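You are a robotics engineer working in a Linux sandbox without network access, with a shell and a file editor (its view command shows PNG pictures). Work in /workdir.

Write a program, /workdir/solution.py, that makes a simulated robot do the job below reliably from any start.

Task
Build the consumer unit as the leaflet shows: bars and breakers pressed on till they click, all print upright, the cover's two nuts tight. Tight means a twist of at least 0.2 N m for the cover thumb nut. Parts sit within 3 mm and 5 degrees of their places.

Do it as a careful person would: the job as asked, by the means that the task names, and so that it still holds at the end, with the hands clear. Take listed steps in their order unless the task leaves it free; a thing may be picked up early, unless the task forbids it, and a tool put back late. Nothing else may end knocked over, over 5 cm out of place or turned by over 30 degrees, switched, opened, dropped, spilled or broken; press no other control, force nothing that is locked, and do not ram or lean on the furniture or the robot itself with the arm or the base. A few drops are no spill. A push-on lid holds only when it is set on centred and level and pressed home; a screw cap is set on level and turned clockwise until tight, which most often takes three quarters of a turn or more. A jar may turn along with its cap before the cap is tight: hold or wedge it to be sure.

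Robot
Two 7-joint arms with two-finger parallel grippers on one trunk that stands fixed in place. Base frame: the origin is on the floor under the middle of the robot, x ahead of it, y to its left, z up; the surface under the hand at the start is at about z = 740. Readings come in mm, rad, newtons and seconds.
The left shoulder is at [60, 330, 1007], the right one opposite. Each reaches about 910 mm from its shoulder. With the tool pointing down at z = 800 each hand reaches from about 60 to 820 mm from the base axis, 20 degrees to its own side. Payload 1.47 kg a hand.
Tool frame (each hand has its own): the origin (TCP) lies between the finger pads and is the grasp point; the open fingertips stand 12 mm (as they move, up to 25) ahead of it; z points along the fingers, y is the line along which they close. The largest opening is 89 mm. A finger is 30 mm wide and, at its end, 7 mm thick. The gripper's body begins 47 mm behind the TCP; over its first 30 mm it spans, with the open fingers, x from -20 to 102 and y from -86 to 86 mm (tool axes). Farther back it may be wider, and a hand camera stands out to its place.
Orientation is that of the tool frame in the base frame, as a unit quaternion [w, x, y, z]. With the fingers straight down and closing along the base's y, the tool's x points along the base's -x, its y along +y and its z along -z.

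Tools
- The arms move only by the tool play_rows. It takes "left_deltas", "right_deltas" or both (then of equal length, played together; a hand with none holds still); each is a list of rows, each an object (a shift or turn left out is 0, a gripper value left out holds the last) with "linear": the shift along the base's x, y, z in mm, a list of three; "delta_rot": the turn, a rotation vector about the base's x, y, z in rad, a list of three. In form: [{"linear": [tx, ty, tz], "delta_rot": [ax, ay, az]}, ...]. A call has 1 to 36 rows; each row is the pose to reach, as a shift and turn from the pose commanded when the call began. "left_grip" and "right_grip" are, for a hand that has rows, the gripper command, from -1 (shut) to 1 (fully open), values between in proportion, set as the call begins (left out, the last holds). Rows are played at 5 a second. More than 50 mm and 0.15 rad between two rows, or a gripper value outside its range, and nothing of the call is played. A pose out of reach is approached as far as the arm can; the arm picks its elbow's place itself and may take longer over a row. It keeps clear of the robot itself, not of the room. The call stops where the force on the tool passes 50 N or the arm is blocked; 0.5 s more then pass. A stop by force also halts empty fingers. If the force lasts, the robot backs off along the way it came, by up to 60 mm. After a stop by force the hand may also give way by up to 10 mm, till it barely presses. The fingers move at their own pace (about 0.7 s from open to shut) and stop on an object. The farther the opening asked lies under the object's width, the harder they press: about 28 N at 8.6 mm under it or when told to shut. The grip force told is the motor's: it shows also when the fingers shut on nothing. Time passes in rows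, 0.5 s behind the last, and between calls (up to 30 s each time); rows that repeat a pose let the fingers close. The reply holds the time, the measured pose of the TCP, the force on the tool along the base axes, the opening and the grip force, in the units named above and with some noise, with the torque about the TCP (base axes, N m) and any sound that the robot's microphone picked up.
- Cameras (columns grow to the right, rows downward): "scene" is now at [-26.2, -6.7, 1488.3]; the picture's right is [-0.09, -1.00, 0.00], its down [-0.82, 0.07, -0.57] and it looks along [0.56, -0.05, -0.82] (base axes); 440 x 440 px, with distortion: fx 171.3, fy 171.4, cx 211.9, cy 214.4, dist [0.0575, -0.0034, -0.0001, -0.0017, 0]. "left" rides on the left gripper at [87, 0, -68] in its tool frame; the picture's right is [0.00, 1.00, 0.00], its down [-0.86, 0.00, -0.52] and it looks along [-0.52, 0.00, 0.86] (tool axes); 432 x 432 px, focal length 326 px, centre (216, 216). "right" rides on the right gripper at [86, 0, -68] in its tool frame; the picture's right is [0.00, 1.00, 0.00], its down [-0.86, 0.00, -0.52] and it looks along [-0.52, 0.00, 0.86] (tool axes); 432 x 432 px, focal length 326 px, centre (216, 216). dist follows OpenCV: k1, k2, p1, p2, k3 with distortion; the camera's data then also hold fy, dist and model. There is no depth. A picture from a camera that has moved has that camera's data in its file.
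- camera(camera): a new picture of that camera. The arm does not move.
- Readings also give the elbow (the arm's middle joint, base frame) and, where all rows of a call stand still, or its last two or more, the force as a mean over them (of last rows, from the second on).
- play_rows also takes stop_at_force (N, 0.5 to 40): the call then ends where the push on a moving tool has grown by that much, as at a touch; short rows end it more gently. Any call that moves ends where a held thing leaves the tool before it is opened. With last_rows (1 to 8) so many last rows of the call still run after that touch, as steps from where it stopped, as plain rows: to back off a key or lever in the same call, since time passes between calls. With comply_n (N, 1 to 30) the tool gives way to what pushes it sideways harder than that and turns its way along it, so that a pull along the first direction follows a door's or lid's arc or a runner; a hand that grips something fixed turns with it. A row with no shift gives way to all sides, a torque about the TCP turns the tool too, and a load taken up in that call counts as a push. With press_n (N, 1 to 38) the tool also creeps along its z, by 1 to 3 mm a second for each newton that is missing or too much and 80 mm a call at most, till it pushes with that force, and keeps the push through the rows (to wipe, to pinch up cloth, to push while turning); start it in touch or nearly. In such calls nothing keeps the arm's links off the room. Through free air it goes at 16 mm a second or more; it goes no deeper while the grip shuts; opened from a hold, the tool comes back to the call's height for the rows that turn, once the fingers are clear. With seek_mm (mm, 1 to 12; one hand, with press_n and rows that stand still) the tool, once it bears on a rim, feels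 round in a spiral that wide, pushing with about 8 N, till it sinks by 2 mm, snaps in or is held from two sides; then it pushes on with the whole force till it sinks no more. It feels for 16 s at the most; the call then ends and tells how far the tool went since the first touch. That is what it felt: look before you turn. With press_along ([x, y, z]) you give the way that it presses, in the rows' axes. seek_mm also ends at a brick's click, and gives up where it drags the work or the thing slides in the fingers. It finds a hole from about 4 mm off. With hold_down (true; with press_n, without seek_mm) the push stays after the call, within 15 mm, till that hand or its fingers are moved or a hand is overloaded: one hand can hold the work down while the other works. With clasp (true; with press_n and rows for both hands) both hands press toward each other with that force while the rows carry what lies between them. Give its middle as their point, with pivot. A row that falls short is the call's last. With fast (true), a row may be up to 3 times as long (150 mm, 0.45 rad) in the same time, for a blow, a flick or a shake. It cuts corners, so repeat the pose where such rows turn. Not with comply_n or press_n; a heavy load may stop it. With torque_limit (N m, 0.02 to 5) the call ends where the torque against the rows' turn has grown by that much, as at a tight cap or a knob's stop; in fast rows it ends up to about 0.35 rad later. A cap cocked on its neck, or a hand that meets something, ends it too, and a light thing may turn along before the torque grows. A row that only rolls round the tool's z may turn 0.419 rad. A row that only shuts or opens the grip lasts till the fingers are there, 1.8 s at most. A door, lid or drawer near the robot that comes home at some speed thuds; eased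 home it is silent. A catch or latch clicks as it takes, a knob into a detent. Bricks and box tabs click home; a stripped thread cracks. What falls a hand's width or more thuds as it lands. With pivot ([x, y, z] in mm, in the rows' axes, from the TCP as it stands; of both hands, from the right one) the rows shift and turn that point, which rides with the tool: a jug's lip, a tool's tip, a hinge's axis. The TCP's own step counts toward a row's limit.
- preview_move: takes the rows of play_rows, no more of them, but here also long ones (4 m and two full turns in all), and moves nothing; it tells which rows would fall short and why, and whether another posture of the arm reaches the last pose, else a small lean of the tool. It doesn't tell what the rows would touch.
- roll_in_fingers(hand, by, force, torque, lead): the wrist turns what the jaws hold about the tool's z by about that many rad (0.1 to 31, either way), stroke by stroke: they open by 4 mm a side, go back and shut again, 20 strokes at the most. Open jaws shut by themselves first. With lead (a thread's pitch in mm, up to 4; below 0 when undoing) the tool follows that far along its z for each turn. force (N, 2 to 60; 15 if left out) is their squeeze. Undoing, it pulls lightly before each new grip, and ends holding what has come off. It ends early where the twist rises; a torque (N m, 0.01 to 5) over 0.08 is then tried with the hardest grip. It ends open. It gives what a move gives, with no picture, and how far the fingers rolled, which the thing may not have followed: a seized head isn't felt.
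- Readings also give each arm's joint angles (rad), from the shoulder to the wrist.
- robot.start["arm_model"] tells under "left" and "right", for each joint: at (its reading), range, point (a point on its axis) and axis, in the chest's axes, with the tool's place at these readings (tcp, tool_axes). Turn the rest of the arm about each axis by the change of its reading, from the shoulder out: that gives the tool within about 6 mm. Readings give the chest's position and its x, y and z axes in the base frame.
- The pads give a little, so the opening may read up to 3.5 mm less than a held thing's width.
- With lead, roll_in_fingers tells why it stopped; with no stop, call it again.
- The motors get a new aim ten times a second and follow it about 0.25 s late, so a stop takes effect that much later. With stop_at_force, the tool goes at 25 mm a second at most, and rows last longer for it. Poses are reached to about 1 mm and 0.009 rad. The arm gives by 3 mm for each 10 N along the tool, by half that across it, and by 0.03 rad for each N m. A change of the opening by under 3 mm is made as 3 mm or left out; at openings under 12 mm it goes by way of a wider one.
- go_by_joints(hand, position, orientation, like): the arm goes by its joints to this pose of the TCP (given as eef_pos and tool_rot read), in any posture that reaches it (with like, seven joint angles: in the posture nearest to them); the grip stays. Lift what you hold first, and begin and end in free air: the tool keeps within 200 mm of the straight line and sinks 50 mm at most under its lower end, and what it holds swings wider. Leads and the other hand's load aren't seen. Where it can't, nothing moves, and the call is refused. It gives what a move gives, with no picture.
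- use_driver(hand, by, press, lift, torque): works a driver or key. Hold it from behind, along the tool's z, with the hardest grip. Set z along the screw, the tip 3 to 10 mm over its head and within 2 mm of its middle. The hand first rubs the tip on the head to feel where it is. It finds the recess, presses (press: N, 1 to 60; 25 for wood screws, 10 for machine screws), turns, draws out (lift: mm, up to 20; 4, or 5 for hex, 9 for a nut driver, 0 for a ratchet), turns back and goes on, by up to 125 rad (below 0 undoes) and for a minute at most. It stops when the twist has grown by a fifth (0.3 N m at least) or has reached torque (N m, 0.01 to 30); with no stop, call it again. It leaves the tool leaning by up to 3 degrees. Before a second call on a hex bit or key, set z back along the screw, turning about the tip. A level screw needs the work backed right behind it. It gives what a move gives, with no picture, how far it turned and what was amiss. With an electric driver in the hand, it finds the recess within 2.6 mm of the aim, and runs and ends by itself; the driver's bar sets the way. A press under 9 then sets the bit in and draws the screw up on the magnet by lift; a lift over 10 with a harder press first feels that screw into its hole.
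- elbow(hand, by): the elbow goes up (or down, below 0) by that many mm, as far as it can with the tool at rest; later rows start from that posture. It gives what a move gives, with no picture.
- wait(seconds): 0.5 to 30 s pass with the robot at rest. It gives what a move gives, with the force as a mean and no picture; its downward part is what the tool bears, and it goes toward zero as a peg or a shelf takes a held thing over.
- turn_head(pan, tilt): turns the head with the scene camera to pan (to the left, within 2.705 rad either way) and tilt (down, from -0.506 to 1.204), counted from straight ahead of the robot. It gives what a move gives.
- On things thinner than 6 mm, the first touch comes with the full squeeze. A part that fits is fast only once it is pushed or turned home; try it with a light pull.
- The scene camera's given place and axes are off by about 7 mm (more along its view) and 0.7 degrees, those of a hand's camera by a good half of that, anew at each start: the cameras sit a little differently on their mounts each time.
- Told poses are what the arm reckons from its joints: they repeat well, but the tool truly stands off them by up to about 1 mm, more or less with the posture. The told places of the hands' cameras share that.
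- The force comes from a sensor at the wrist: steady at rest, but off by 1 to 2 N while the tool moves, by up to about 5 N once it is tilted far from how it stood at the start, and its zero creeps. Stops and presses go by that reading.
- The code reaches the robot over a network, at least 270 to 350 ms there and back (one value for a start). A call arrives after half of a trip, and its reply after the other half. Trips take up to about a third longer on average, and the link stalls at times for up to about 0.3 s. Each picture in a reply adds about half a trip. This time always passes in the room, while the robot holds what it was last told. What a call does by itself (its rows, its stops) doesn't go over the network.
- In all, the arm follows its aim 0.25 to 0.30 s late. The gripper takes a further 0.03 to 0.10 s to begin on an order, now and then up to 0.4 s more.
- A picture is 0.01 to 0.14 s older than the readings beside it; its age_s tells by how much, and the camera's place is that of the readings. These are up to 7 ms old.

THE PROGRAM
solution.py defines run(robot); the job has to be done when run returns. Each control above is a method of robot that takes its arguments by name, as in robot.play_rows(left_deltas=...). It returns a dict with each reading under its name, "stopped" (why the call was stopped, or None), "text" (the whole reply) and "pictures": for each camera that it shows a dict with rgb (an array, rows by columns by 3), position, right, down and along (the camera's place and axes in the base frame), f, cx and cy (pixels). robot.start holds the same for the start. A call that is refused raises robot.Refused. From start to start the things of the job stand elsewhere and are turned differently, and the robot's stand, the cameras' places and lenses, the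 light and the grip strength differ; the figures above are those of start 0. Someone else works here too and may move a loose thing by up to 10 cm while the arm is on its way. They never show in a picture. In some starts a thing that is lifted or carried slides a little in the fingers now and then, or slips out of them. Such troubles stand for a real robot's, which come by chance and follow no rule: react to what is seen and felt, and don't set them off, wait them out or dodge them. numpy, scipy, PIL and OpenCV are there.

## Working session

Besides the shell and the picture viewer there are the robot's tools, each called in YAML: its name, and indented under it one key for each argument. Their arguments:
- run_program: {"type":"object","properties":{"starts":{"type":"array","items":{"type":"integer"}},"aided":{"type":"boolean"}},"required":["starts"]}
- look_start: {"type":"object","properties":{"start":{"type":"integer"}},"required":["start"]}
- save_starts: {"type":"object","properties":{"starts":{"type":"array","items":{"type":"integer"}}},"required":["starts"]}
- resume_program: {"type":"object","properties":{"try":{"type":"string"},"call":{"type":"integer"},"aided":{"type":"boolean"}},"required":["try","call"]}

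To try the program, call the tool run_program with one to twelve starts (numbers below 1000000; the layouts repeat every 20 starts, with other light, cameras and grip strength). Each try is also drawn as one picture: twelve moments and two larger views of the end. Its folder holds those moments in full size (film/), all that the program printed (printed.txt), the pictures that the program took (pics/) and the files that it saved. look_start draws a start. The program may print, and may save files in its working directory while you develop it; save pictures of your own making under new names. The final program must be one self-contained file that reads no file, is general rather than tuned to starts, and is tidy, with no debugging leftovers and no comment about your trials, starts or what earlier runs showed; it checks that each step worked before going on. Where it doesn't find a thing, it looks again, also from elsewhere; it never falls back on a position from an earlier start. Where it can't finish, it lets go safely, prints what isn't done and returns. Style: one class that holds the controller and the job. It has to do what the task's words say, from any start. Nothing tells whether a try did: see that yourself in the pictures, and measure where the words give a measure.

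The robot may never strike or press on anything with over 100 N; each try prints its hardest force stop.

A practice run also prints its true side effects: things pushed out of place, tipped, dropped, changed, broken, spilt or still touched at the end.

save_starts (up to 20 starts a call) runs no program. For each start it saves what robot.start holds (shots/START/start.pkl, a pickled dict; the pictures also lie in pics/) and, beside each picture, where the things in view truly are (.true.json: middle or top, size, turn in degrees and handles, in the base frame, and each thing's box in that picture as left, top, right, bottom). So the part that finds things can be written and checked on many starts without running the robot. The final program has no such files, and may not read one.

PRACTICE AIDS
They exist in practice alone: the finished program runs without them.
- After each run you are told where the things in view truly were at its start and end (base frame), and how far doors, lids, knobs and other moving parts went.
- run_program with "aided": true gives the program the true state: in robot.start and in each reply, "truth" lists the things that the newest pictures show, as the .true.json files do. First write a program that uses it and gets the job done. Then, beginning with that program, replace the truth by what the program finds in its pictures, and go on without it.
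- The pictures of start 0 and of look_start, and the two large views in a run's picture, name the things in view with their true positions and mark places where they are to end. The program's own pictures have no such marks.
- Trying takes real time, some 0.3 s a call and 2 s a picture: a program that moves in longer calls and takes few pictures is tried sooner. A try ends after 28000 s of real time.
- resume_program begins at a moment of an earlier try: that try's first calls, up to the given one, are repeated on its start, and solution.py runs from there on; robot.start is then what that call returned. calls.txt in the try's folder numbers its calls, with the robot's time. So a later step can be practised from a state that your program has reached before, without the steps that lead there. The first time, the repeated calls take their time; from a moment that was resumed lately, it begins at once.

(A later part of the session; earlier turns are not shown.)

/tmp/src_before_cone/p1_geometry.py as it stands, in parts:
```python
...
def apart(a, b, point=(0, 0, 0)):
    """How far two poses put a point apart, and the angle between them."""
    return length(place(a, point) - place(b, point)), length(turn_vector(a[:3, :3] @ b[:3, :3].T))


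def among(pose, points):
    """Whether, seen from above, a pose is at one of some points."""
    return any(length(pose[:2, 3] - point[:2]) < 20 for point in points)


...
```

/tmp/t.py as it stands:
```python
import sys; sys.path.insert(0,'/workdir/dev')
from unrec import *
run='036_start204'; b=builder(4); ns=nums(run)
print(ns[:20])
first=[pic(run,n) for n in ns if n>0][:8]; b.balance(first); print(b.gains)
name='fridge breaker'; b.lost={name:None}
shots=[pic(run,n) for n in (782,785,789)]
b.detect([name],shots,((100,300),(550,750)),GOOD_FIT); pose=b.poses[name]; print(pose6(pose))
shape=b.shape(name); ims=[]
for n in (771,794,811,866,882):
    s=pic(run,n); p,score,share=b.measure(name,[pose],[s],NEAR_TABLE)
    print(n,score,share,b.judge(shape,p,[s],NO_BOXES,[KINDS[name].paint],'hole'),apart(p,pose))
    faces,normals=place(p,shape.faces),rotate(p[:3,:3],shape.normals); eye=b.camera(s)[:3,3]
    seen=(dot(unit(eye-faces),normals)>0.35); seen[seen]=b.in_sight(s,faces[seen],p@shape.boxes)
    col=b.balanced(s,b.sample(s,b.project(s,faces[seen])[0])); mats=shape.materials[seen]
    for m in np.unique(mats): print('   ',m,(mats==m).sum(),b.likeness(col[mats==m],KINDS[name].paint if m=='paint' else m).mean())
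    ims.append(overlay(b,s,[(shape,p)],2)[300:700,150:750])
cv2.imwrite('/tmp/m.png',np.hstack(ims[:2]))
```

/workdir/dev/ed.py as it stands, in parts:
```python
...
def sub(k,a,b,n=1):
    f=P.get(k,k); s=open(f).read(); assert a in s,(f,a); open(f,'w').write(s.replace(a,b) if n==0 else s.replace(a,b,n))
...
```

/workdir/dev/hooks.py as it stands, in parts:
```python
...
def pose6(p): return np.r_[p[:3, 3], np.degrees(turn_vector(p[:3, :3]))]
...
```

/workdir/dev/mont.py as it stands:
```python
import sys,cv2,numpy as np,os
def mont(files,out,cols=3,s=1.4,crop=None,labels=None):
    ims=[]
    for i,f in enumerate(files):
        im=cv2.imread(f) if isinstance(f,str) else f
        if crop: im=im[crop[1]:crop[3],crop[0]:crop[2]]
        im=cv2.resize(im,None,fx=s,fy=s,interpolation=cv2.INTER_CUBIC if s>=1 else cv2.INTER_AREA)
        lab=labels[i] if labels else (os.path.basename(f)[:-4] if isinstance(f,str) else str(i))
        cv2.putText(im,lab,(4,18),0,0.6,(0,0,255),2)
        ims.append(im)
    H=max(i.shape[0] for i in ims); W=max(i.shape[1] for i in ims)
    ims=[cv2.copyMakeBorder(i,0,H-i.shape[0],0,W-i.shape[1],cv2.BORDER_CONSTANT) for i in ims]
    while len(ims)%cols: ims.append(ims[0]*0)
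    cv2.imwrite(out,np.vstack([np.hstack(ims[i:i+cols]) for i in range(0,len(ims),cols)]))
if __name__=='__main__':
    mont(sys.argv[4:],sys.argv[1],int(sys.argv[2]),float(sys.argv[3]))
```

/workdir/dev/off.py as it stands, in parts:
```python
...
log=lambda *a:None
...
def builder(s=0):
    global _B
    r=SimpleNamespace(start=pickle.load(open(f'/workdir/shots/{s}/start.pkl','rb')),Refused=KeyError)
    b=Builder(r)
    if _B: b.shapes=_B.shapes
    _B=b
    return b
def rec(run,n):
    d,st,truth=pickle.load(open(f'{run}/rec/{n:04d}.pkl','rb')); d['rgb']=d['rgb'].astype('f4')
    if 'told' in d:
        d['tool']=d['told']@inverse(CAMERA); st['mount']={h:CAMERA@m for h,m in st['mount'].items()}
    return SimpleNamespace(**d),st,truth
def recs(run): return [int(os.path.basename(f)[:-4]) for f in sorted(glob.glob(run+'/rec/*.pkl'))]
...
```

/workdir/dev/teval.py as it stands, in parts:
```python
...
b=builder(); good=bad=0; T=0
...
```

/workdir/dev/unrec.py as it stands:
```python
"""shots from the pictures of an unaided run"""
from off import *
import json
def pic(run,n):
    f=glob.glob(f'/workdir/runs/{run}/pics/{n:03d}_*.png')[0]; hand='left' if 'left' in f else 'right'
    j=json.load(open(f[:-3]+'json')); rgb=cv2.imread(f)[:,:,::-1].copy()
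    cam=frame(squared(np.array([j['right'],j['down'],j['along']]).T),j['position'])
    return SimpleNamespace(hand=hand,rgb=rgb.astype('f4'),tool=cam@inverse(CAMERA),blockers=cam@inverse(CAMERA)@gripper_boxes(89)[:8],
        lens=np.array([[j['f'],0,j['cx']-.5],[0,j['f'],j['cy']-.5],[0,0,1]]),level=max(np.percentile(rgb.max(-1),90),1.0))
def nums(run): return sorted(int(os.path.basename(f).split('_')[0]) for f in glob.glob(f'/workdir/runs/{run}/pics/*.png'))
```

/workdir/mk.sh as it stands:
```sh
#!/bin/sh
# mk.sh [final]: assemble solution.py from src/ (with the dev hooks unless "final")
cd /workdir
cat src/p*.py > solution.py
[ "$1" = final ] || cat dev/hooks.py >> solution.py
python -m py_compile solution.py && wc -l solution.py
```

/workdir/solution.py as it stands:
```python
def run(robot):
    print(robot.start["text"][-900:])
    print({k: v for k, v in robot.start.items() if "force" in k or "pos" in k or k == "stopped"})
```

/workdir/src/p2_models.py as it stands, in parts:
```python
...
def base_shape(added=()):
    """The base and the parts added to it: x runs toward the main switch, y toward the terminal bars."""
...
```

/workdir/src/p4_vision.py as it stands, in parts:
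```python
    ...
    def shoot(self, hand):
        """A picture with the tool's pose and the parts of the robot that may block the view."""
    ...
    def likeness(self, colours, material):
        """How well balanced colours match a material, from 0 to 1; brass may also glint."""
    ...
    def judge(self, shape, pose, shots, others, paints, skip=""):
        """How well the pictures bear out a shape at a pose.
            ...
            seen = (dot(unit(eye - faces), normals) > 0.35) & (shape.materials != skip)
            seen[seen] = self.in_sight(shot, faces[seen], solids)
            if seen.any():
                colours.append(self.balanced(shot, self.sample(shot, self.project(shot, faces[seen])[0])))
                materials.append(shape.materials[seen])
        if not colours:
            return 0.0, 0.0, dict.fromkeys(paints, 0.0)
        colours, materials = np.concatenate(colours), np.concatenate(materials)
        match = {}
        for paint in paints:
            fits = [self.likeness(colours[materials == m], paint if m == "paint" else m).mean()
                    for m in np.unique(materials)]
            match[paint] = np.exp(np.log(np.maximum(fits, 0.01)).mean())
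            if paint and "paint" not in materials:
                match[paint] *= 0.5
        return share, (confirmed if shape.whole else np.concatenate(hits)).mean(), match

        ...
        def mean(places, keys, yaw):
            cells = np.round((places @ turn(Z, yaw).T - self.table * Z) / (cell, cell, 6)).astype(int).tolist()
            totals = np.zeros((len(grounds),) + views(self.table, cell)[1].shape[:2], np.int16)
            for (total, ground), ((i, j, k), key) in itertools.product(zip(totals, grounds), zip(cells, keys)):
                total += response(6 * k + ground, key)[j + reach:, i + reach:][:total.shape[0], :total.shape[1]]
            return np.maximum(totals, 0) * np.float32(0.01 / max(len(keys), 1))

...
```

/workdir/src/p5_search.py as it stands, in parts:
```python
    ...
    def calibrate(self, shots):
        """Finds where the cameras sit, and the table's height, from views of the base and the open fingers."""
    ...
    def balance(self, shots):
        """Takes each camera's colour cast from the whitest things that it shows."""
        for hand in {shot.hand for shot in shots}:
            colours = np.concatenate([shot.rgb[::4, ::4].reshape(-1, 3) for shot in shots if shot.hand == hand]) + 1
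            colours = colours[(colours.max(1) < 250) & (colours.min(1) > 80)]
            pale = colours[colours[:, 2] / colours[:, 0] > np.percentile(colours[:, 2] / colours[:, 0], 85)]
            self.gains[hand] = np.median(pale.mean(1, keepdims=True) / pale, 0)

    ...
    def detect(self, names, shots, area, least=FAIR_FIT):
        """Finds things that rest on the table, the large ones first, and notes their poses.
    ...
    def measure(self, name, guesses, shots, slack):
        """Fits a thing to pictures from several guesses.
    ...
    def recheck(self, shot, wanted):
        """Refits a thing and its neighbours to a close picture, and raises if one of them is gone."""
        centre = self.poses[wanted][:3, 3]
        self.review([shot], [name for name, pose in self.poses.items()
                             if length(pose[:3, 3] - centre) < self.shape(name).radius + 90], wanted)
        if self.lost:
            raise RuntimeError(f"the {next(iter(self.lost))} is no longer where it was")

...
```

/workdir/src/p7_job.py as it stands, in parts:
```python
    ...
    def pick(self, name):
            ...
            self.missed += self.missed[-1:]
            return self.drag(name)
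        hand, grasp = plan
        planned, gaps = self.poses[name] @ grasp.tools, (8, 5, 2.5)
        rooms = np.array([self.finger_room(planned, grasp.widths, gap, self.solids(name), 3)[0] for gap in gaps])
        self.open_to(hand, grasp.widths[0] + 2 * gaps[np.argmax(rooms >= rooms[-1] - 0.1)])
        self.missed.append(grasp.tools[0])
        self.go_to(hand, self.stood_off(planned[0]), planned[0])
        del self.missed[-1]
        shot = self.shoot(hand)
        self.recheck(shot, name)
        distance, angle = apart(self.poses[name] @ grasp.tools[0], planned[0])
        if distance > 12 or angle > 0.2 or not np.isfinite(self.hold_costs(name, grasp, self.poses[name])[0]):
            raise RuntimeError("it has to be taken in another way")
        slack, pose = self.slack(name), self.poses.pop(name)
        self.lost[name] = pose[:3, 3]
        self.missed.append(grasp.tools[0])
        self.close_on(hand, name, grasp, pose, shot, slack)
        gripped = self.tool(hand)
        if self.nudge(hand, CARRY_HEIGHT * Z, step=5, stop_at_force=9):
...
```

resume_program:
  try: "036_start207"
  call: 480
  aided: true

```text
start 207: the program ran to its end; ended at 892 s after 0 calls; force stops 0; side effects: fb rcd is still touched; fb hob is still touched; picture: runs/040_start207/film.png
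truly, at the start (base frame, mm): consumer unit base middle [497.0, -136.0, 776.0], turned 13.0 degrees; consumer unit cover middle [389.0, -435.0, 750.0], turned -90.0 degrees; neutral terminal bar middle [254.0, -230.0, 747.0], turned 83.0 degrees; earth terminal bar middle [272.0, -58.0, 747.0], turned -89.0 degrees; insulated busbar middle [315.0, -202.0, 753.0], turned -105.0 degrees; main switch module middle [361.0, 359.0, 758.0], turned 27.0 degrees; earth leakage module middle [540.0, 256.0, 758.0], turned -90.0 degrees; hob breaker module middle [237.0, 44.0, 749.0], turned -144.0 degrees; oven breaker module middle [556.0, 81.0, 749.0], turned -161.0 degrees; socket breaker module middle [308.0, 136.0, 749.0], turned -65.0 degrees; fridge breaker module middle [427.0, 158.0, 749.0], turned -74.0 degrees; light breaker module middle [301.0, 246.0, 749.0], turned 5.0 degrees; cover thumb nut middle [626.0, -332.0, 748.0], turned 160.0 degrees; cover thumb nut middle [578.0, -400.0, 748.0], turned -178.0 degrees; leaflet middle [786.0, -62.0, 873.0], turned -92.0 degrees
truly, at the end (base frame, mm): consumer unit base middle [497.0, -136.0, 776.0], turned 14.0 degrees; consumer unit cover middle [389.0, -435.0, 750.0], turned -90.0 degrees; neutral terminal bar middle [433.0, -92.0, 757.0], turned 14.0 degrees; earth terminal bar middle [534.0, -68.0, 757.0], turned 13.0 degrees; insulated busbar middle [510.0, -190.0, 757.0], turned -167.0 degrees; main switch module middle [561.0, -129.0, 783.0], turned 13.0 degrees; earth leakage module middle [526.0, -138.0, 783.0], turned 13.0 degrees; hob breaker module middle [499.0, -144.0, 783.0], turned 14.0 degrees; oven breaker module middle [556.0, 81.0, 749.0], turned -161.0 degrees; socket breaker module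 middle [308.0, 136.0, 749.0], turned -65.0 degrees; fridge breaker module middle [427.0, 158.0, 749.0], turned -74.0 degrees; light breaker module middle [301.0, 246.0, 749.0], turned 5.0 degrees; cover thumb nut middle [626.0, -332.0, 748.0], turned 160.0 degrees; cover thumb nut middle [578.0, -400.0, 748.0], turned -178.0 degrees; leaflet middle [786.0, -62.0, 873.0], turned -92.0 degrees
time_s: 891.6
left_eef_pos: [499.2, -138.9, 833.7]
left_tool_rot: [0.014, 0.993, 0.117, 0.01]
left_force: [-3.3, 4.0, 38.1]
left_mean force: [-3.24, 3.93, 37.99]
left_wrist_torque: [-0.04, 0.0, 0.04]
left_width: 0.0
left_grip_force: 22.1
left_joint angles: [0.878, 0.7, -0.08, 1.443, 0.061, 0.967, 1.018]
left_elbow: [209.2, 157.2, 1197.1]
right_eef_pos: [359.1, -470.0, 1039.7]
right_tool_rot: [0.001, 0.969, -0.247, 0.0]
right_force: [0.0, 0.5, -0.8]
right_mean force: [0.04, 0.58, -0.91]
right_wrist_torque: [-0.08, 0.0, 0.0]
right_width: 88.9
right_grip_force: 0.1
right_joint angles: [-0.471, -0.506, 0.028, 2.307, 0.012, 1.342, 0.051]
right_elbow: [-25.1, -285.0, 1289.0]
left joints allow a turn about the tool's z of: [4.538, -2.443]
chest position: [-0.5, 0.2, 1007.1]
chest axes: [[1.0, 0.0, 0.0007], [0.0, 1.0, -0.0002], [-0.0007, 0.0002, 1.0]]
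head pan, tilt: [-0.112, 1.059]
{'stopped': None, 'left_eef_pos': [499.2, -138.9, 833.7], 'left_force': [-3.3, 4.0, 38.1], 'left_mean force': [-3.24, 3.93, 37.99], 'left_grip_force': 22.1, 'right_eef_pos': [359.1, -470.0, 1039.7], 'right_force': [0.0, 0.5, -0.8], 'right_mean force': [0.04, 0.58, -0.91], 'right_grip_force': 0.1, 'chest position': [-0.5, 0.2, 1007.1]}
```

resume_program:
  try: "036_start207"
  call: 482
  aided: true

```text
start 207: the program ran to its end; ended at 895 s after 0 calls; force stops 1, the hardest at 80 N; side effects: none; picture: runs/041_start207/film.png
truly, at the start (base frame, mm): consumer unit base middle [497.0, -136.0, 776.0], turned 13.0 degrees; consumer unit cover middle [389.0, -435.0, 750.0], turned -90.0 degrees; neutral terminal bar middle [254.0, -230.0, 747.0], turned 83.0 degrees; earth terminal bar middle [272.0, -58.0, 747.0], turned -89.0 degrees; insulated busbar middle [315.0, -202.0, 753.0], turned -105.0 degrees; main switch module middle [361.0, 359.0, 758.0], turned 27.0 degrees; earth leakage module middle [540.0, 256.0, 758.0], turned -90.0 degrees; hob breaker module middle [237.0, 44.0, 749.0], turned -144.0 degrees; oven breaker module middle [556.0, 81.0, 749.0], turned -161.0 degrees; socket breaker module middle [308.0, 136.0, 749.0], turned -65.0 degrees; fridge breaker module middle [427.0, 158.0, 749.0], turned -74.0 degrees; light breaker module middle [301.0, 246.0, 749.0], turned 5.0 degrees; cover thumb nut middle [626.0, -332.0, 748.0], turned 160.0 degrees; cover thumb nut middle [578.0, -400.0, 748.0], turned -178.0 degrees; leaflet middle [786.0, -62.0, 873.0], turned -92.0 degrees
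truly, at the end (base frame, mm): consumer unit base middle [497.0, -136.0, 776.0], turned 14.0 degrees; consumer unit cover middle [389.0, -435.0, 750.0], turned -90.0 degrees; neutral terminal bar middle [433.0, -92.0, 757.0], turned 14.0 degrees; earth terminal bar middle [534.0, -68.0, 757.0], turned 13.0 degrees; insulated busbar middle [510.0, -190.0, 757.0], turned -167.0 degrees; main switch module middle [561.0, -129.0, 783.0], turned 13.0 degrees; earth leakage module middle [526.0, -138.0, 783.0], turned 13.0 degrees; hob breaker module middle [499.0, -145.0, 782.0], turned 14.0 degrees; oven breaker module middle [556.0, 81.0, 749.0], turned -161.0 degrees; socket breaker module middle [308.0, 136.0, 749.0], turned -65.0 degrees; fridge breaker module middle [427.0, 158.0, 749.0], turned -74.0 degrees; light breaker module middle [301.0, 246.0, 749.0], turned 5.0 degrees; cover thumb nut middle [626.0, -332.0, 748.0], turned 160.0 degrees; cover thumb nut middle [578.0, -400.0, 748.0], turned -178.0 degrees; leaflet middle [786.0, -62.0, 873.0], turned -92.0 degrees
_pos: [497.3, -140.5, 878.3]
left_tool_rot: [0.012, 0.993, 0.117, 0.007]
left_force: [-0.2, 1.0, 0.0]
left_mean force: [-0.16, 0.96, 0.0]
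left_wrist_torque: [-0.16, -0.02, -0.02]
left_width: 49.7
left_grip_force: 0.0
left_joint angles: [0.902, 0.653, -0.113, 1.389, 0.082, 1.077, 1.011]
left_elbow: [201.2, 162.2, 1208.1]
right_eef_pos: [360.2, -469.9, 1039.5]
right_tool_rot: [-0.001, 0.969, -0.248, -0.001]
right_force: [-0.1, 0.8, -0.8]
right_mean force: [-0.06, 0.76, -0.8]
right_wrist_torque: [-0.13, -0.02, 0.0]
right_width: 88.9
right_grip_force: 0.1
right_joint angles: [-0.473, -0.504, 0.028, 2.306, 0.016, 1.342, 0.051]
right_elbow: [-25.1, -285.0, 1289.0]
left joints allow a turn about the tool's z of: [4.363, -2.269]
chest position: [-0.0, -0.0, 1007.0]
chest axes: [[1.0, 0.0, 0.0], [0.0, 1.0, 0.0], [0.0, 0.0, 1.0]]
head pan, tilt: [-0.112, 1.059]
stops so far: 1, the hardest at 80 N
{'stopped': None, 'left_eef_pos': [497.3, -140.5, 878.3], 'left_force': [-0.2, 1.0, 0.0], 'left_mean force': [-0.16, 0.96, 0.0], 'left_grip_force': 0.0, 'right_eef_pos': [360.2, -469.9, 1039.5], 'right_force': [-0.1, 0.8, -0.8], 'right_mean force': [-0.06, 0.76, -0.8], 'right_grip_force': 0.1, 'chest position': [-0.0, -0.0, 1007.0]}
```

```bash
cd /workdir && cp dev/final_v1.py solution.py && rm -rf /workdir/dev/src_v1 && cp -r src /workdir/dev/src_v1 && cat dev/ed.py && sed -n 1,40p dev/ptest.py && sed -n 1,40p dev/teval.py && grep -n "def among" -A5 src/*.py
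```

```text
import glob
P={k:glob.glob(f'/workdir/src/p{k}*')[0] for k in range(1,8)}
def sub(k,a,b,n=1):
    f=P.get(k,k); s=open(f).read(); assert a in s,(f,a); open(f,'w').write(s.replace(a,b) if n==0 else s.replace(a,b,n))
def between(k,a,b,new):
    """replace from the start of a up to the start of b (None: the end)"""
    f=P.get(k,k); s=open(f).read(); i=s.index(a); j=len(s) if b is None else s.index(b,i+1); open(f,'w').write(s[:i]+new+s[j:])
from off import *
def state(run,n):
    b=builder(); shot,st,truth=rec('/workdir/runs/'+run,n); b.__dict__.update(st); done=list(b.done); b.done=done[:-1]; b.shapes['base']=base_shape()
    if done: b.count_as_done(done[-1])
    return b
def show(b,name):
    t=time.time(); r=b.plan_pick(name)
    if not r:
        h,tool,way=b.plan_drag(name); print('drag',h,pose6(inverse(b.poses['base'])@tool),rotate(b.poses['base'][:3,:3].T,way),time.time()-t); b.poses[name]=shift(way)@b.poses[name]; return
    h,g=r; T=b.poses[name]@g.tools[0]; print(h,'lean %.0f'%np.degrees(np.arccos(-T[2,2])),'tip',place(g.tools[0],finger_tip(g.widths[0])*Z),'t %.1f'%(time.time()-t),end=' ')
    b.poses.pop(name); b.held[h]=SimpleNamespace(name=name,pose=inverse(g.tools[0]),grasp=g,doubts=0)
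    if np.isfinite(b.seat_costs(h,name,g).min()): print('SEAT'); b.held={}; return True
    p=b.plan_put_down(h); T=p@g.tools[0]; d=lowest(p@b.shape(name).boxes)-b.table; print('-> up',p[2,2].round(2),'lean %.0f'%np.degrees(np.arccos(-T[2,2])),'drop %.1f'%d,p[:3,3].round()); b.held={}; b.poses[name]=shift(-d*Z)@p
if __name__=='__main__':
    b=state('028_start130',1003); b.poses['first nut']=b.poses['first nut']@UPSIDE_DOWN
    for _ in range(5):
        if show(b,'first nut'): break
    b=state('028_start122',1373)
    for _ in range(5):
        if show(b,'second nut'): break
    b=state('028_start128',[n for n in recs('/workdir/runs/028_start128') if n>300][0])
    for _ in range(5):
        if show(b,'neutral bar'): break
"""teval.py [indices]: detect_tumbled on the recorded cases"""
from off import *
if os.environ.get('P'): exec(open(os.environ['P']).read())
cases=pickle.load(open(os.environ.get('C','tcases.pkl'),'rb')); idx=list(map(int,sys.argv[1:])) or range(len(cases))
if os.environ.get('HALF'): idx=list(idx)[int(os.environ['HALF'])-1::2]
b=builder(); good=bad=0; T=0
def load(i):
    run,name,ns,tg,t,was=cases[i]; run='/workdir/runs/'+run
    shots=[rec(run,n)[0] for n in ns]; st=rec(run,ns[-1])[1]; b.__dict__.update(st); done=list(b.done); b.shapes['base']=base_shape()
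    if not isinstance(b.placed,dict): b.placed={}
    b.done=done[:-1]
    if done: b.count_as_done(done[-1])
    b.poses.pop(name,None); b.placed.pop(name,None); b.lost[name]=tg
    b.review(shots,list(b.poses))
    return name,shots,tg,t
for i in idx:
    name,shots,tg,t=load(i); t0=time.process_time()
    if 'base' not in b.poses: continue
    b.detect_tumbled(name,shots,(tg[:2]-190,tg[:2]+190)); T+=time.process_time()-t0
    p=b.poses.get(name); sh=b.shape(name)
    if p is not None:
        lo=(sh.boxes[:,:3,3]-extent(sh.boxes)).min(0); hi=(sh.boxes[:,:3,3]+extent(sh.boxes)).max(0)
        c=place(p,(lo+hi)/2); tilt=np.degrees(np.arccos(p[2,2])); b.poses.pop(name); sc=b.sighting([name],p,shots,TUMBLED,()).scores[name]
    if t and p is not None:
        dt=abs(tilt-t['tilt']); dt=dt
        ok=length(c-t['centre'])<6 and dt<9; msg='err %.1f tilt %.0f/%.0f score %.2f'%(length(c-t['centre']),tilt,t['tilt'],sc)
    else: ok=t is None and p is None; msg='truth %s found %s'%(t and t['tilt'],None if p is None else (c.round(),round(sc,2)))
    good+=ok; bad+=not ok
    if not ok or os.environ.get('ALL'): print(i,'ok ' if ok else 'BAD',name,msg,flush=True)
print('good',good,'bad',bad,'cpu each %.1f'%(T/(good+bad)))
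src/p1_geometry.py:90:def among(pose, points):
src/p1_geometry.py-91-    """Whether, seen from above, a pose is at one of some points."""
src/p1_geometry.py-92-    return any(length(pose[:2, 3] - point[:2]) < 20 for point in points)
src/p1_geometry.py-93-
src/p1_geometry.py-94-
src/p1_geometry.py-95-def leading(scored, point, distance, angle, count):
```

```bash
cd /workdir/dev && python - <<'EOF'
from ed import *
sub(4,'''        match = {}
        for paint in paints:
            fits = [self.likeness(colours[materials == m], paint if m == "paint" else m).mean()
                    for m in np.unique(materials)]
            match[paint] = np.exp(np.log(np.maximum(fits, 0.01)).mean())
''','''        match, (shown, counts) = {}, np.unique(materials, return_counts=True)
        least = np.where((shown == "paint") & (counts < 6), 0.25, 0.01)   # a sliver of paint is easily missed
        for paint in paints:
            fits = [self.likeness(colours[materials == m], paint if m == "paint" else m).mean() for m in shown]
            match[paint] = np.exp(np.log(np.maximum(fits, least)).mean())
''')
sub(7,'''        del self.missed[-1]
        shot = self.shoot(hand)
        self.recheck(shot, name)
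''','''        if not among(self.poses[name], self.mistaken):   # a view counts against its grasp once it has failed twice
            del self.missed[-1]
        shot = self.shoot(hand)
        self.recheck(shot, name)
''')
EOF
cd /workdir && python /tmp/t.py | grep -v "^  " ; cat > dev/reg.py <<'EOF'
"""reg.py RUN : first detection of all parts, and every single-picture recheck, against the truth"""
from off import *
bad=0; low=[]
for run in sorted(glob.glob(f'/workdir/runs/{sys.argv[1]}_start*')):
    ns=recs(run); b=builder(); shots=[rec(run,n)[0] for n in ns[:8]]
    k=next(n for n in ns if rec(run,n)[1]['calibrated']); _,st,_=rec(run,k); b.__dict__.update(st); b.shapes['base']=base_shape()
    ref=dict(b.poses); b.poses={'base':ref['base']}; b.lost={n:None for n in KINDS if n!='base'}; b.ruled_out=[]
    b.detect(list(b.lost),shots,WORKSPACE)
    print(run[-12:],'diff',[n for n in set(ref)|set(b.poses) if n not in NUTS and (n in ref)!=(n in b.poses) or n in ref and n in b.poses and n not in NUTS and apart(ref[n],b.poses[n])[0]>6 and b.shape(n).twins==1],'lost',list(b.lost),flush=True)
EOF
python dev/reg.py 035
```

```text
[0, 0, 0, 5, 10, 14, 18, 23, 26, 30, 34, 38, 43, 48, 55, 61, 65, 70, 75, 83]
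{'left': array([0.98, 1.  , 1.02], dtype=float32), 'right': array([0.97, 1.  , 1.03], dtype=float32)}
[349.6  498.8  748.8   -4.78 -89.91  -4.78]
771 0.34577542338608774 1.0 (np.float64(1.0), np.float64(0.5028182378110894), {'orange': np.float64(0.47289660939214934)}) (np.float64(1.5071835378398457), np.float64(0.03486951323135641))
794 0.36936373333989064 1.0 (np.float64(1.0), np.float64(0.5381511961059576), {'orange': np.float64(0.47108565809091374)}) (np.float64(2.374247150137064), np.float64(0.027206558403568556))
811 0.32469344596484684 1.0 (np.float64(1.0), np.float64(0.4753819009134965), {'orange': np.float64(0.4665108606540035)}) (np.float64(1.2447004830137618), np.float64(0.026162017572269793))
866 0.29970863894788513 1.0 (np.float64(1.0), np.float64(0.44027609280085306), {'orange': np.float64(0.4633917691180988)}) (np.float64(1.2691927503749332), np.float64(0.015696459096970865))
882 0.3080209160272678 1.0 (np.float64(1.0), np.float64(0.45350489839969277), {'orange': np.float64(0.4613138052892572)}) (np.float64(1.2599712722639058), np.float64(0.023134369043195806))
035_start182 diff [] lost ['second nut']
035_start183 diff [] lost []
035_start184 diff [] lost []
035_start185 diff [] lost []
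035_start186 diff [] lost []
035_start187 diff [] lost []
035_start188 diff [] lost []
035_start189 diff [] lost []
035_start190 diff [] lost []
035_start191 diff [] lost ['earth bar']
035_start192 diff [] lost []
035_start193 diff [] lost []
```

```bash
cd /workdir && cat > /tmp/t.py <<'EOF'
import sys; sys.path.insert(0,'/workdir/dev')
from unrec import *
run='036_start204'; b=builder(4); ns=[n for n in nums(run) if n>0]
P=[pic(run,n) for n in ns[:16]]; b.balance(P[:8]); b.detect(['base','leaflet'],P[:8],WORKSPACE,ROUGH_FIT); b.calibrate(P); print(pose6(b.poses['base']))
name='fridge breaker'; b.lost={name:None}
b.detect([name],[pic(run,n) for n in (782,785,789)],((100,300),(550,750)),GOOD_FIT); pose=b.poses[name]; print(pose6(pose))
for n in (771,794,811,866,882):
    s=pic(run,n); p,score,share=b.measure(name,[pose],[s],NEAR_TABLE)
    print(n,round(score,2),b.judge(b.shape(name),p,[s],NO_BOXES,[KINDS[name].paint],'hole')[1:],apart(p,pose)[0].round(1))
EOF
python /tmp/t.py; cd dev; (HALF=1 python teval.py | tail -1 &  HALF=2 python teval.py | tail -1; wait)
```

```text
[452.11  -5.88 738.98   0.     0.   -86.74]
[349.25 499.18 747.78  -3.66 -89.95  -3.66]
771 0.77 (np.float64(0.7771265948853671), {'orange': np.float64(0.9850417407142714)}) 1.9
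794 0.56 (np.float64(0.8131176830280517), {'orange': np.float64(0.48104135771298584)}) 0.2
811 0.54 (np.float64(0.7892083804194316), {'orange': np.float64(0.47606974281750086)}) 0.6
866 0.51 (np.float64(0.7453866275228463), {'orange': np.float64(0.47660281839385815)}) 0.3
882 0.51 (np.float64(0.7339831553912209), {'orange': np.float64(0.47722197070273653)}) 0.3
good 28 bad 2 cpu each 18.0
Still running in the background as job /tmp/bash_jobs.1000/1d3cf7f8aae7 (pid 15793).
```

```bash
cd /workdir; cat /tmp/bash_jobs.1000/1d3cf7f8aae7/stdout | tail -3; cat /tmp/bash_jobs.1000/1d3cf7f8aae7/rc; pgrep -af teval; diff -r dev/src_v1 src; md5sum solution.py dev/final_v1.py
```

```text
882 0.51 (np.float64(0.7339831553912209), {'orange': np.float64(0.47722197070273653)}) 0.3
good 28 bad 2 cpu each 18.0
good 25 bad 6 cpu each 17.8
0
diff -r dev/src_v1/p4_vision.py src/p4_vision.py
153c153,154
<         match = {}
---
>         match, (shown, counts) = {}, np.unique(materials, return_counts=True)
>         least = np.where((shown == "paint") & (counts < 6), 0.25, 0.01)   # a sliver of paint is easily missed
155,157c156,157
<             fits = [self.likeness(colours[materials == m], paint if m == "paint" else m).mean()
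<                     for m in np.unique(materials)]
<             match[paint] = np.exp(np.log(np.maximum(fits, 0.01)).mean())
---
>             fits = [self.likeness(colours[materials == m], paint if m == "paint" else m).mean() for m in shown]
>             match[paint] = np.exp(np.log(np.maximum(fits, least)).mean())
diff -r dev/src_v1/p7_job.py src/p7_job.py
44c44,45
<         del self.missed[-1]
---
>         if not among(self.poses[name], self.mistaken):   # a view counts against its grasp once it has failed twice
>             del self.missed[-1]
4437f23ab206cbd0639d195f1a8f0401  solution.py
4437f23ab206cbd0639d195f1a8f0401  dev/final_v1.py
```

```bash
cd /workdir && ./mk.sh final && awk 'length>120' solution.py | wc -l && python -c "import solution; print('ok')" && cp solution.py dev/final_v2.py && md5sum solution.py
```

```text
2060 solution.py
0
ok
792bc73e8f2144c109dcdca2636458e2  solution.py
```

run_program:
  starts: [212,213,214,215,216,217,218,219,220,221]

```text
start 212: the program ran to its end; ended at 2159 s after 1129 calls; force stops 2, the hardest at 50 N; side effects: none; picture: runs/042_start212/film.png
truly, at the start (base frame, mm): consumer unit base middle [527.0, -177.0, 776.0], turned -88.0 degrees; consumer unit cover middle [427.0, -478.0, 750.0], turned -32.0 degrees; neutral terminal bar middle [317.0, -229.0, 747.0], turned 145.0 degrees; earth terminal bar middle [363.0, -53.0, 747.0], turned -138.0 degrees; insulated busbar middle [278.0, -20.0, 746.0], turned -88.0 degrees; main switch module middle [593.0, 304.0, 758.0], turned -160.0 degrees; earth leakage module middle [615.0, 23.0, 758.0], turned -7.0 degrees; hob breaker module middle [545.0, 148.0, 749.0], turned 84.0 degrees; oven breaker module middle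 [396.0, 98.0, 749.0], turned 61.0 degrees; socket breaker module middle [390.0, 358.0, 749.0], turned 148.0 degrees; fridge breaker module middle [330.0, -138.0, 749.0], turned 82.0 degrees; light breaker module middle [363.0, 221.0, 749.0], turned -137.0 degrees; cover thumb nut middle [673.0, -320.0, 748.0], turned -92.0 degrees; cover thumb nut middle [633.0, -455.0, 748.0], turned -39.0 degrees
truly, at the end (base frame, mm): consumer unit base middle [527.0, -179.0, 776.0], turned -88.0 degrees; consumer unit cover middle [527.0, -179.0, 804.0], turned -88.0 degrees; main switch module middle [521.0, -243.0, 783.0], turned -88.0 degrees; earth leakage module middle [520.0, -207.0, 783.0], turned -88.0 degrees; hob breaker module middle [519.0, -179.0, 783.0], turned -88.0 degrees; oven breaker module middle [518.0, -161.0, 783.0], turned -88.0 degrees; socket breaker module middle [518.0, -143.0, 783.0], turned -88.0 degrees; fridge breaker module middle [516.0, -125.0, 783.0], turned -88.0 degrees; light breaker module middle [516.0, -107.0, 783.0], turned -88.0 degrees; cover thumb nut middle [522.0, -78.0, 805.0], turned -101.0 degrees; cover thumb nut middle [531.0, -280.0, 805.0], turned -45.0 degrees
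The first nut is tight at 0.32 N m.
The second nut is tight at 0.32 N m.

start 213: the program ran to its end; ended at 2038 s after 1053 calls; force stops 1, the hardest at 51 N; side effects: none; picture: runs/042_start213/film.png
truly, at the start (base frame, mm): consumer unit base middle [695.0, -109.0, 776.0], turned 98.0 degrees; consumer unit cover middle [571.0, -390.0, 750.0], turned -83.0 degrees; neutral terminal bar middle [510.0, -163.0, 747.0], turned 62.0 degrees; earth terminal bar middle [482.0, 250.0, 747.0], turned -164.0 degrees; insulated busbar middle [683.0, 194.0, 746.0], turned -156.0 degrees; main switch module middle [752.0, 94.0, 758.0], turned 87.0 degrees; earth leakage module middle [613.0, 85.0, 758.0], turned -80.0 degrees; hob breaker module middle [449.0, 28.0, 749.0], turned 158.0 degrees; oven breaker module middle [832.0, 215.0, 749.0], turned -102.0 degrees; socket breaker module middle [570.0, 447.0, 749.0], turned -60.0 degrees; fridge breaker module middle [470.0, 141.0, 749.0], turned -87.0 degrees; light breaker module middle [565.0, 373.0, 749.0], turned -60.0 degrees; cover thumb nut middle [841.0, -293.0, 748.0], turned -69.0 degrees
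truly, at the end (base frame, mm): consumer unit base middle [694.0, -110.0, 776.0], turned 98.0 degrees; consumer unit cover middle [694.0, -109.0, 804.0], turned 99.0 degrees; main switch module middle [693.0, -46.0, 782.0], turned 98.0 degrees; earth leakage module middle [698.0, -82.0, 782.0], turned 99.0 degrees; hob breaker module middle [703.0, -108.0, 782.0], turned 98.0 degrees; oven breaker module middle [705.0, -126.0, 782.0], turned 98.0 degrees; socket breaker module middle [708.0, -144.0, 782.0], turned 98.0 degrees; fridge breaker module middle [711.0, -162.0, 782.0], turned 98.0 degrees; light breaker module middle [712.0, -180.0, 783.0], turned 98.0 degrees; cover thumb nut middle [709.0, -210.0, 805.0], turned -173.0 degrees; cover thumb nut middle [680.0, -10.0, 805.0], turned 7.0 degrees
The first nut is tight at 0.36 N m.
The second nut is tight at 0.38 N m.

start 214: the program ran to its end; ended at 1988 s after 1042 calls; force stops 0; side effects: none; picture: runs/042_start214/film.png
truly, at the start (base frame, mm): consumer unit base middle [552.0, -120.0, 776.0], turned -92.0 degrees; consumer unit cover middle [490.0, -417.0, 750.0], turned -134.0 degrees; neutral terminal bar middle [355.0, -206.0, 747.0], turned -16.0 degrees; earth terminal bar middle [390.0, 11.0, 747.0], turned -176.0 degrees; insulated busbar middle [418.0, -100.0, 753.0], turned -90.0 degrees; main switch module middle [644.0, 58.0, 758.0], turned 83.0 degrees; earth leakage module middle [365.0, 249.0, 758.0], turned 7.0 degrees; hob breaker module middle [419.0, 123.0, 749.0], turned 121.0 degrees; oven breaker module middle [658.0, 175.0, 749.0], turned -26.0 degrees; socket breaker module middle [540.0, 147.0, 749.0], turned -134.0 degrees; fridge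 breaker module middle [344.0, -76.0, 749.0], turned 134.0 degrees; light breaker module middle [526.0, 363.0, 749.0], turned 118.0 degrees; cover thumb nut middle [772.0, -380.0, 748.0], turned -14.0 degrees; cover thumb nut middle [707.0, -44.0, 748.0], turned -137.0 degrees; leaflet middle [864.0, -99.0, 873.0], turned -90.0 degrees
truly, at the end (base frame, mm): consumer unit base middle [552.0, -121.0, 776.0], turned -92.0 degrees; consumer unit cover middle [552.0, -121.0, 804.0], turned -91.0 degrees; main switch module middle [543.0, -184.0, 782.0], turned -91.0 degrees; earth leakage module middle [544.0, -148.0, 783.0], turned -91.0 degrees; hob breaker module middle [545.0, -120.0, 782.0], turned -92.0 degrees; oven breaker module middle [545.0, -102.0, 782.0], turned -92.0 degrees; socket breaker module middle [546.0, -84.0, 782.0], turned -92.0 degrees; fridge breaker module middle [546.0, -66.0, 783.0], turned -92.0 degrees; light breaker module middle [546.0, -48.0, 783.0], turned -92.0 degrees; cover thumb nut middle [555.0, -20.0, 805.0], turned -17.0 degrees; cover thumb nut middle [550.0, -222.0, 805.0], turned -180.0 degrees
The first nut is tight at 0.35 N m.
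The second nut is tight at 0.41 N m.

start 215: the program ran to its end; ended at 2056 s after 1025 calls; force stops 0; side effects: none; picture: runs/042_start215/film.png
truly, at the start (base frame, mm): consumer unit base middle [515.0, -7.0, 776.0], turned -89.0 degrees; consumer unit cover middle [468.0, -290.0, 750.0], turned -86.0 degrees; neutral terminal bar middle [321.0, -127.0, 747.0], turned -76.0 degrees; earth terminal bar middle [540.0, 143.0, 747.0], turned 180.0 degrees; insulated busbar middle [372.0, 224.0, 746.0], turned 86.0 degrees; main switch module middle [344.0, 475.0, 758.0], turned -92.0 degrees; earth leakage module middle [567.0, 493.0, 758.0], turned -168.0 degrees; hob breaker module middle [543.0, 229.0, 749.0], turned -1.0 degrees; oven breaker module middle [288.0, 254.0, 749.0], turned -161.0 degrees; socket breaker module middle [595.0, 341.0, 749.0], turned -130.0 degrees; fridge breaker module middle [443.0, 226.0, 749.0], turned -170.0 degrees; light breaker module middle [286.0, 376.0, 749.0], turned -132.0 degrees; cover thumb nut middle [652.0, 50.0, 748.0], turned -102.0 degrees; cover thumb nut middle [691.0, -185.0, 748.0], turned 172.0 degrees; leaflet middle [823.0, 125.0, 873.0], turned -80.0 degrees
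truly, at the end (base frame, mm): consumer unit base middle [516.0, -6.0, 776.0], turned -89.0 degrees; consumer unit cover middle [517.0, -6.0, 804.0], turned -89.0 degrees; main switch module middle [509.0, -69.0, 782.0], turned -89.0 degrees; earth leakage module middle [509.0, -33.0, 782.0], turned -89.0 degrees; hob breaker module middle [509.0, -6.0, 782.0], turned -89.0 degrees; oven breaker module middle [508.0, 12.0, 782.0], turned -89.0 degrees; socket breaker module middle [508.0, 30.0, 783.0], turned -89.0 degrees; fridge breaker module middle [508.0, 48.0, 782.0], turned -89.0 degrees; light breaker module middle [507.0, 66.0, 783.0], turned -89.0 degrees; cover thumb nut middle [515.0, 95.0, 805.0], turned 166.0 degrees; cover thumb nut middle [518.0, -107.0, 805.0], turned -161.0 degrees
The first nut is tight at 0.36 N m.
The second nut is tight at 0.40 N m.

start 216: the program ran to its end; ended at 2941 s after 1351 calls; force stops 8, the hardest at 92 N; side effects: none; picture: runs/042_start216/film.png
truly, at the start (base frame, mm): consumer unit base middle [465.0, -200.0, 776.0], turned -90.0 degrees; consumer unit cover middle [470.0, -591.0, 750.0], turned 124.0 degrees; neutral terminal bar middle [285.0, -371.0, 747.0], turned -134.0 degrees; earth terminal bar middle [302.0, -111.0, 747.0], turned 60.0 degrees; insulated busbar middle [551.0, -21.0, 746.0], turned 180.0 degrees; main switch module middle [623.0, 152.0, 758.0], turned -37.0 degrees; earth leakage module middle [321.0, -222.0, 758.0], turned 85.0 degrees; hob breaker module middle [477.0, 236.0, 749.0], turned 143.0 degrees; oven breaker module middle [228.0, 69.0, 749.0], turned 146.0 degrees; socket breaker module middle [255.0, 229.0, 749.0], turned 5.0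 degrees; fridge breaker module middle [392.0, 280.0, 775.0], turned 1.0 degrees; light breaker module middle [375.0, 52.0, 749.0], turned 82.0 degrees; cover thumb nut middle [627.0, -220.0, 748.0], turned 159.0 degrees; cover thumb nut middle [557.0, -400.0, 748.0], turned -54.0 degrees
truly, at the end (base frame, mm): consumer unit base middle [468.0, -199.0, 776.0], turned -90.0 degrees; consumer unit cover middle [467.0, -199.0, 804.0], turned -90.0 degrees; main switch module middle [460.0, -262.0, 782.0], turned -89.0 degrees; earth leakage module middle [460.0, -226.0, 782.0], turned -89.0 degrees; hob breaker module middle [460.0, -199.0, 782.0], turned -90.0 degrees; oven breaker module middle [460.0, -181.0, 782.0], turned -90.0 degrees; socket breaker module middle [460.0, -163.0, 782.0], turned -90.0 degrees; fridge breaker module middle [459.0, -145.0, 783.0], turned -90.0 degrees; light breaker module middle [459.0, -127.0, 783.0], turned -90.0 degrees; cover thumb nut middle [469.0, -300.0, 805.0], turned 167.0 degrees; cover thumb nut middle [467.0, -98.0, 805.0], turned -24.0 degrees
The first nut is tight at 0.38 N m.
The second nut is tight at 0.42 N m.

start 217: the program ran to its end; ended at 2160 s after 1136 calls; force stops 2, the hardest at 50 N; side effects: none; picture: runs/042_start217/film.png
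truly, at the start (base frame, mm): consumer unit base middle [515.0, -100.0, 776.0], turned -90.0 degrees; consumer unit cover middle [469.0, -420.0, 750.0], turned 94.0 degrees; neutral terminal bar middle [327.0, 100.0, 747.0], turned -92.0 degrees; earth terminal bar middle [368.0, -223.0, 747.0], turned -70.0 degrees; insulated busbar middle [343.0, -38.0, 746.0], turned -102.0 degrees; main switch module middle [401.0, 145.0, 758.0], turned -89.0 degrees; earth leakage module middle [618.0, 169.0, 758.0], turned -138.0 degrees; hob breaker module middle [268.0, 100.0, 749.0], turned 160.0 degrees; oven breaker module middle [291.0, 205.0, 749.0], turned 113.0 degrees; socket breaker module middle [318.0, 291.0, 749.0], turned -56.0 degrees; fridge breaker module middle [480.0, 267.0, 775.0], turned 52.0 degrees; light breaker module middle [339.0, 396.0, 749.0], turned -80.0 degrees; cover thumb nut middle [681.0, -157.0, 748.0], turned -99.0 degrees; cover thumb nut middle [663.0, 6.0, 748.0], turned -10.0 degrees
truly, at the end (base frame, mm): consumer unit base middle [515.0, -100.0, 776.0], turned -91.0 degrees; consumer unit cover middle [514.0, -99.0, 804.0], turned -91.0 degrees; main switch module middle [506.0, -163.0, 783.0], turned -91.0 degrees; earth leakage module middle [506.0, -127.0, 783.0], turned -91.0 degrees; hob breaker module middle [507.0, -100.0, 783.0], turned -91.0 degrees; oven breaker module middle [507.0, -82.0, 782.0], turned -91.0 degrees; socket breaker module middle [507.0, -64.0, 782.0], turned -91.0 degrees; fridge breaker module middle [508.0, -46.0, 782.0], turned -91.0 degrees; light breaker module middle [508.0, -28.0, 783.0], turned -91.0 degrees; cover thumb nut middle [516.0, 1.0, 805.0], turned -87.0 degrees; cover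 thumb nut middle [514.0, -201.0, 805.0], turned -51.0 degrees
The first nut is tight at 0.42 N m.
The second nut is tight at 0.35 N m.

start 218: the program ran to its end; ended at 1993 s after 1049 calls; force stops 0; side effects: none; picture: runs/042_start218/film.png
truly, at the start (base frame, mm): consumer unit base middle [511.0, -26.0, 776.0], turned -91.0 degrees; consumer unit cover middle [406.0, -348.0, 750.0], turned -174.0 degrees; neutral terminal bar middle [362.0, -117.0, 747.0], turned 76.0 degrees; earth terminal bar middle [306.0, 91.0, 747.0], turned 80.0 degrees; insulated busbar middle [350.0, 148.0, 746.0], turned 90.0 degrees; main switch module middle [595.0, 442.0, 758.0], turned 68.0 degrees; earth leakage module middle [669.0, 6.0, 758.0], turned -171.0 degrees; hob breaker module middle [448.0, 381.0, 749.0], turned -149.0 degrees; oven breaker module middle [641.0, 193.0, 749.0], turned -22.0 degrees; socket breaker module middle [329.0, 430.0, 749.0], turned -80.0 degrees; fridge breaker module middle [428.0, 156.0, 749.0], turned 10.0 degrees; light breaker module middle [523.0, 268.0, 749.0], turned -87.0 degrees; cover thumb nut middle [685.0, -243.0, 748.0], turned 65.0 degrees; cover thumb nut middle [656.0, -142.0, 748.0], turned 87.0 degrees; leaflet middle [831.0, -95.0, 873.0], turned -89.0 degrees
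truly, at the end (base frame, mm): consumer unit base middle [511.0, -27.0, 776.0], turned -91.0 degrees; consumer unit cover middle [511.0, -26.0, 804.0], turned -91.0 degrees; main switch module middle [502.0, -89.0, 782.0], turned -91.0 degrees; earth leakage module middle [502.0, -53.0, 783.0], turned -91.0 degrees; hob breaker module middle [503.0, -26.0, 783.0], turned -91.0 degrees; oven breaker module middle [503.0, -8.0, 783.0], turned -91.0 degrees; socket breaker module middle [504.0, 10.0, 783.0], turned -91.0 degrees; fridge breaker module middle [504.0, 28.0, 782.0], turned -91.0 degrees; light breaker module middle [504.0, 46.0, 783.0], turned -91.0 degrees; cover thumb nut middle [513.0, 74.0, 805.0], turned 92.0 degrees; cover thumb nut middle [509.0, -128.0, 805.0], turned 122.0 degrees
The first nut is tight at 0.38 N m.
The second nut is tight at 0.38 N m.

start 219: the program ran to its end; ended at 1899 s after 980 calls; force stops 0; side effects: none; picture: runs/042_start219/film.png
truly, at the start (base frame, mm): consumer unit base middle [534.0, -16.0, 776.0], turned -164.0 degrees; consumer unit cover middle [455.0, -332.0, 750.0], turned -78.0 degrees; neutral terminal bar middle [326.0, -129.0, 747.0], turned 97.0 degrees; earth terminal bar middle [303.0, 45.0, 747.0], turned 7.0 degrees; insulated busbar middle [368.0, -4.0, 753.0], turned -89.0 degrees; main switch module middle [302.0, 143.0, 758.0], turned 170.0 degrees; earth leakage module middle [548.0, 217.0, 758.0], turned 1.0 degrees; hob breaker module middle [634.0, 338.0, 749.0], turned 169.0 degrees; oven breaker module middle [415.0, 277.0, 749.0], turned -60.0 degrees; socket breaker module middle [432.0, 389.0, 749.0], turned -58.0 degrees; fridge breaker module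 middle [415.0, 210.0, 749.0], turned 143.0 degrees; light breaker module middle [295.0, 401.0, 749.0], turned 137.0 degrees; cover thumb nut middle [291.0, -326.0, 748.0], turned -38.0 degrees; cover thumb nut middle [611.0, -210.0, 748.0], turned 116.0 degrees
truly, at the end (base frame, mm): consumer unit base middle [533.0, -15.0, 776.0], turned -164.0 degrees; consumer unit cover middle [533.0, -15.0, 804.0], turned -164.0 degrees; main switch module middle [470.0, -25.0, 782.0], turned -164.0 degrees; earth leakage module middle [506.0, -15.0, 782.0], turned -164.0 degrees; hob breaker module middle [531.0, -7.0, 782.0], turned -164.0 degrees; oven breaker module middle [549.0, -3.0, 782.0], turned -164.0 degrees; socket breaker module middle [566.0, 3.0, 782.0], turned -164.0 degrees; fridge breaker module middle [583.0, 7.0, 782.0], turned -164.0 degrees; light breaker module middle [600.0, 13.0, 783.0], turned -164.0 degrees; cover thumb nut middle [436.0, -43.0, 805.0], turned 18.0 degrees; cover thumb nut middle [631.0, 12.0, 805.0], turned 118.0 degrees
The first nut is tight at 0.32 N m.
The second nut is tight at 0.37 N m.

start 220: the program ran to its end; ended at 2002 s after 1048 calls; force stops 0; side effects: none; picture: runs/042_start220/film.png
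truly, at the start (base frame, mm): consumer unit base middle [515.0, -100.0, 776.0], turned -90.0 degrees; consumer unit cover middle [402.0, -367.0, 750.0], turned 16.0 degrees; neutral terminal bar middle [290.0, -139.0, 747.0], turned 89.0 degrees; earth terminal bar middle [351.0, -159.0, 747.0], turned -29.0 degrees; insulated busbar middle [459.0, 127.0, 746.0], turned -97.0 degrees; main switch module middle [308.0, 359.0, 758.0], turned 178.0 degrees; earth leakage module middle [385.0, 202.0, 758.0], turned -179.0 degrees; hob breaker module middle [563.0, 136.0, 749.0], turned -36.0 degrees; oven breaker module middle [478.0, 360.0, 749.0], turned -93.0 degrees; socket breaker module middle [338.0, 81.0, 749.0], turned -148.0 degrees; fridge breaker module middle [299.0, 181.0, 749.0], turned -18.0 degrees; light breaker module middle [689.0, 16.0, 749.0], turned 88.0 degrees; cover thumb nut middle [709.0, -295.0, 748.0], turned -144.0 degrees; cover thumb nut middle [620.0, -461.0, 748.0], turned -85.0 degrees
truly, at the end (base frame, mm): consumer unit base middle [514.0, -101.0, 776.0], turned -90.0 degrees; consumer unit cover middle [514.0, -100.0, 804.0], turned -90.0 degrees; main switch module middle [506.0, -164.0, 782.0], turned -90.0 degrees; earth leakage module middle [506.0, -128.0, 783.0], turned -90.0 degrees; hob breaker module middle [506.0, -101.0, 783.0], turned -90.0 degrees; oven breaker module middle [506.0, -83.0, 783.0], turned -90.0 degrees; socket breaker module middle [506.0, -65.0, 783.0], turned -90.0 degrees; fridge breaker module middle [507.0, -47.0, 783.0], turned -90.0 degrees; light breaker module middle [506.0, -29.0, 783.0], turned -90.0 degrees; cover thumb nut middle [514.0, -202.0, 805.0], turned -142.0 degrees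; cover thumb nut middle [514.0, 0.0, 805.0], turned -59.0 degrees
The first nut is tight at 0.35 N m.
The second nut is tight at 0.36 N m.

start 221: the program ran to its end; ended at 1983 s after 1005 calls; force stops 1, the hardest at 50 N; side effects: none; picture: runs/042_start221/film.png
truly, at the start (base frame, mm): consumer unit base middle [541.0, -105.0, 776.0], turned 12.0 degrees; consumer unit cover middle [388.0, -369.0, 750.0], turned -90.0 degrees; neutral terminal bar middle [352.0, 131.0, 747.0], turned 100.0 degrees; earth terminal bar middle [302.0, -9.0, 753.0], turned -87.0 degrees; insulated busbar middle [365.0, -88.0, 753.0], turned -95.0 degrees; main switch module middle [539.0, 202.0, 758.0], turned -134.0 degrees; earth leakage module middle [620.0, 82.0, 758.0], turned 86.0 degrees; hob breaker module middle [371.0, 389.0, 749.0], turned -39.0 degrees; oven breaker module middle [315.0, 239.0, 749.0], turned 25.0 degrees; socket breaker module middle [384.0, 271.0, 749.0], turned -65.0 degrees; fridge breaker module middle [561.0, 353.0, 749.0], turned 22.0 degrees; light breaker module middle [475.0, 154.0, 749.0], turned -88.0 degrees; cover thumb nut middle [621.0, -482.0, 748.0], turned -55.0 degrees; cover thumb nut middle [613.0, -315.0, 748.0], turned 42.0 degrees
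truly, at the end (base frame, mm): consumer unit base middle [541.0, -105.0, 776.0], turned 11.0 degrees; consumer unit cover middle [540.0, -105.0, 804.0], turned 11.0 degrees; main switch module middle [604.0, -100.0, 783.0], turned 11.0 degrees; earth leakage module middle [569.0, -107.0, 783.0], turned 11.0 degrees; hob breaker module middle [542.0, -112.0, 782.0], turned 11.0 degrees; oven breaker module middle [525.0, -116.0, 782.0], turned 11.0 degrees; socket breaker module middle [507.0, -120.0, 782.0], turned 11.0 degrees; fridge breaker module middle [490.0, -123.0, 782.0], turned 11.0 degrees; light breaker module middle [472.0, -127.0, 783.0], turned 11.0 degrees; cover thumb nut middle [442.0, -124.0, 805.0], turned -18.0 degrees; cover thumb nut middle [640.0, -85.0, 805.0], turned -100.0 degrees
The first nut is tight at 0.34 N m.
The second nut is tight at 0.33 N m.
```

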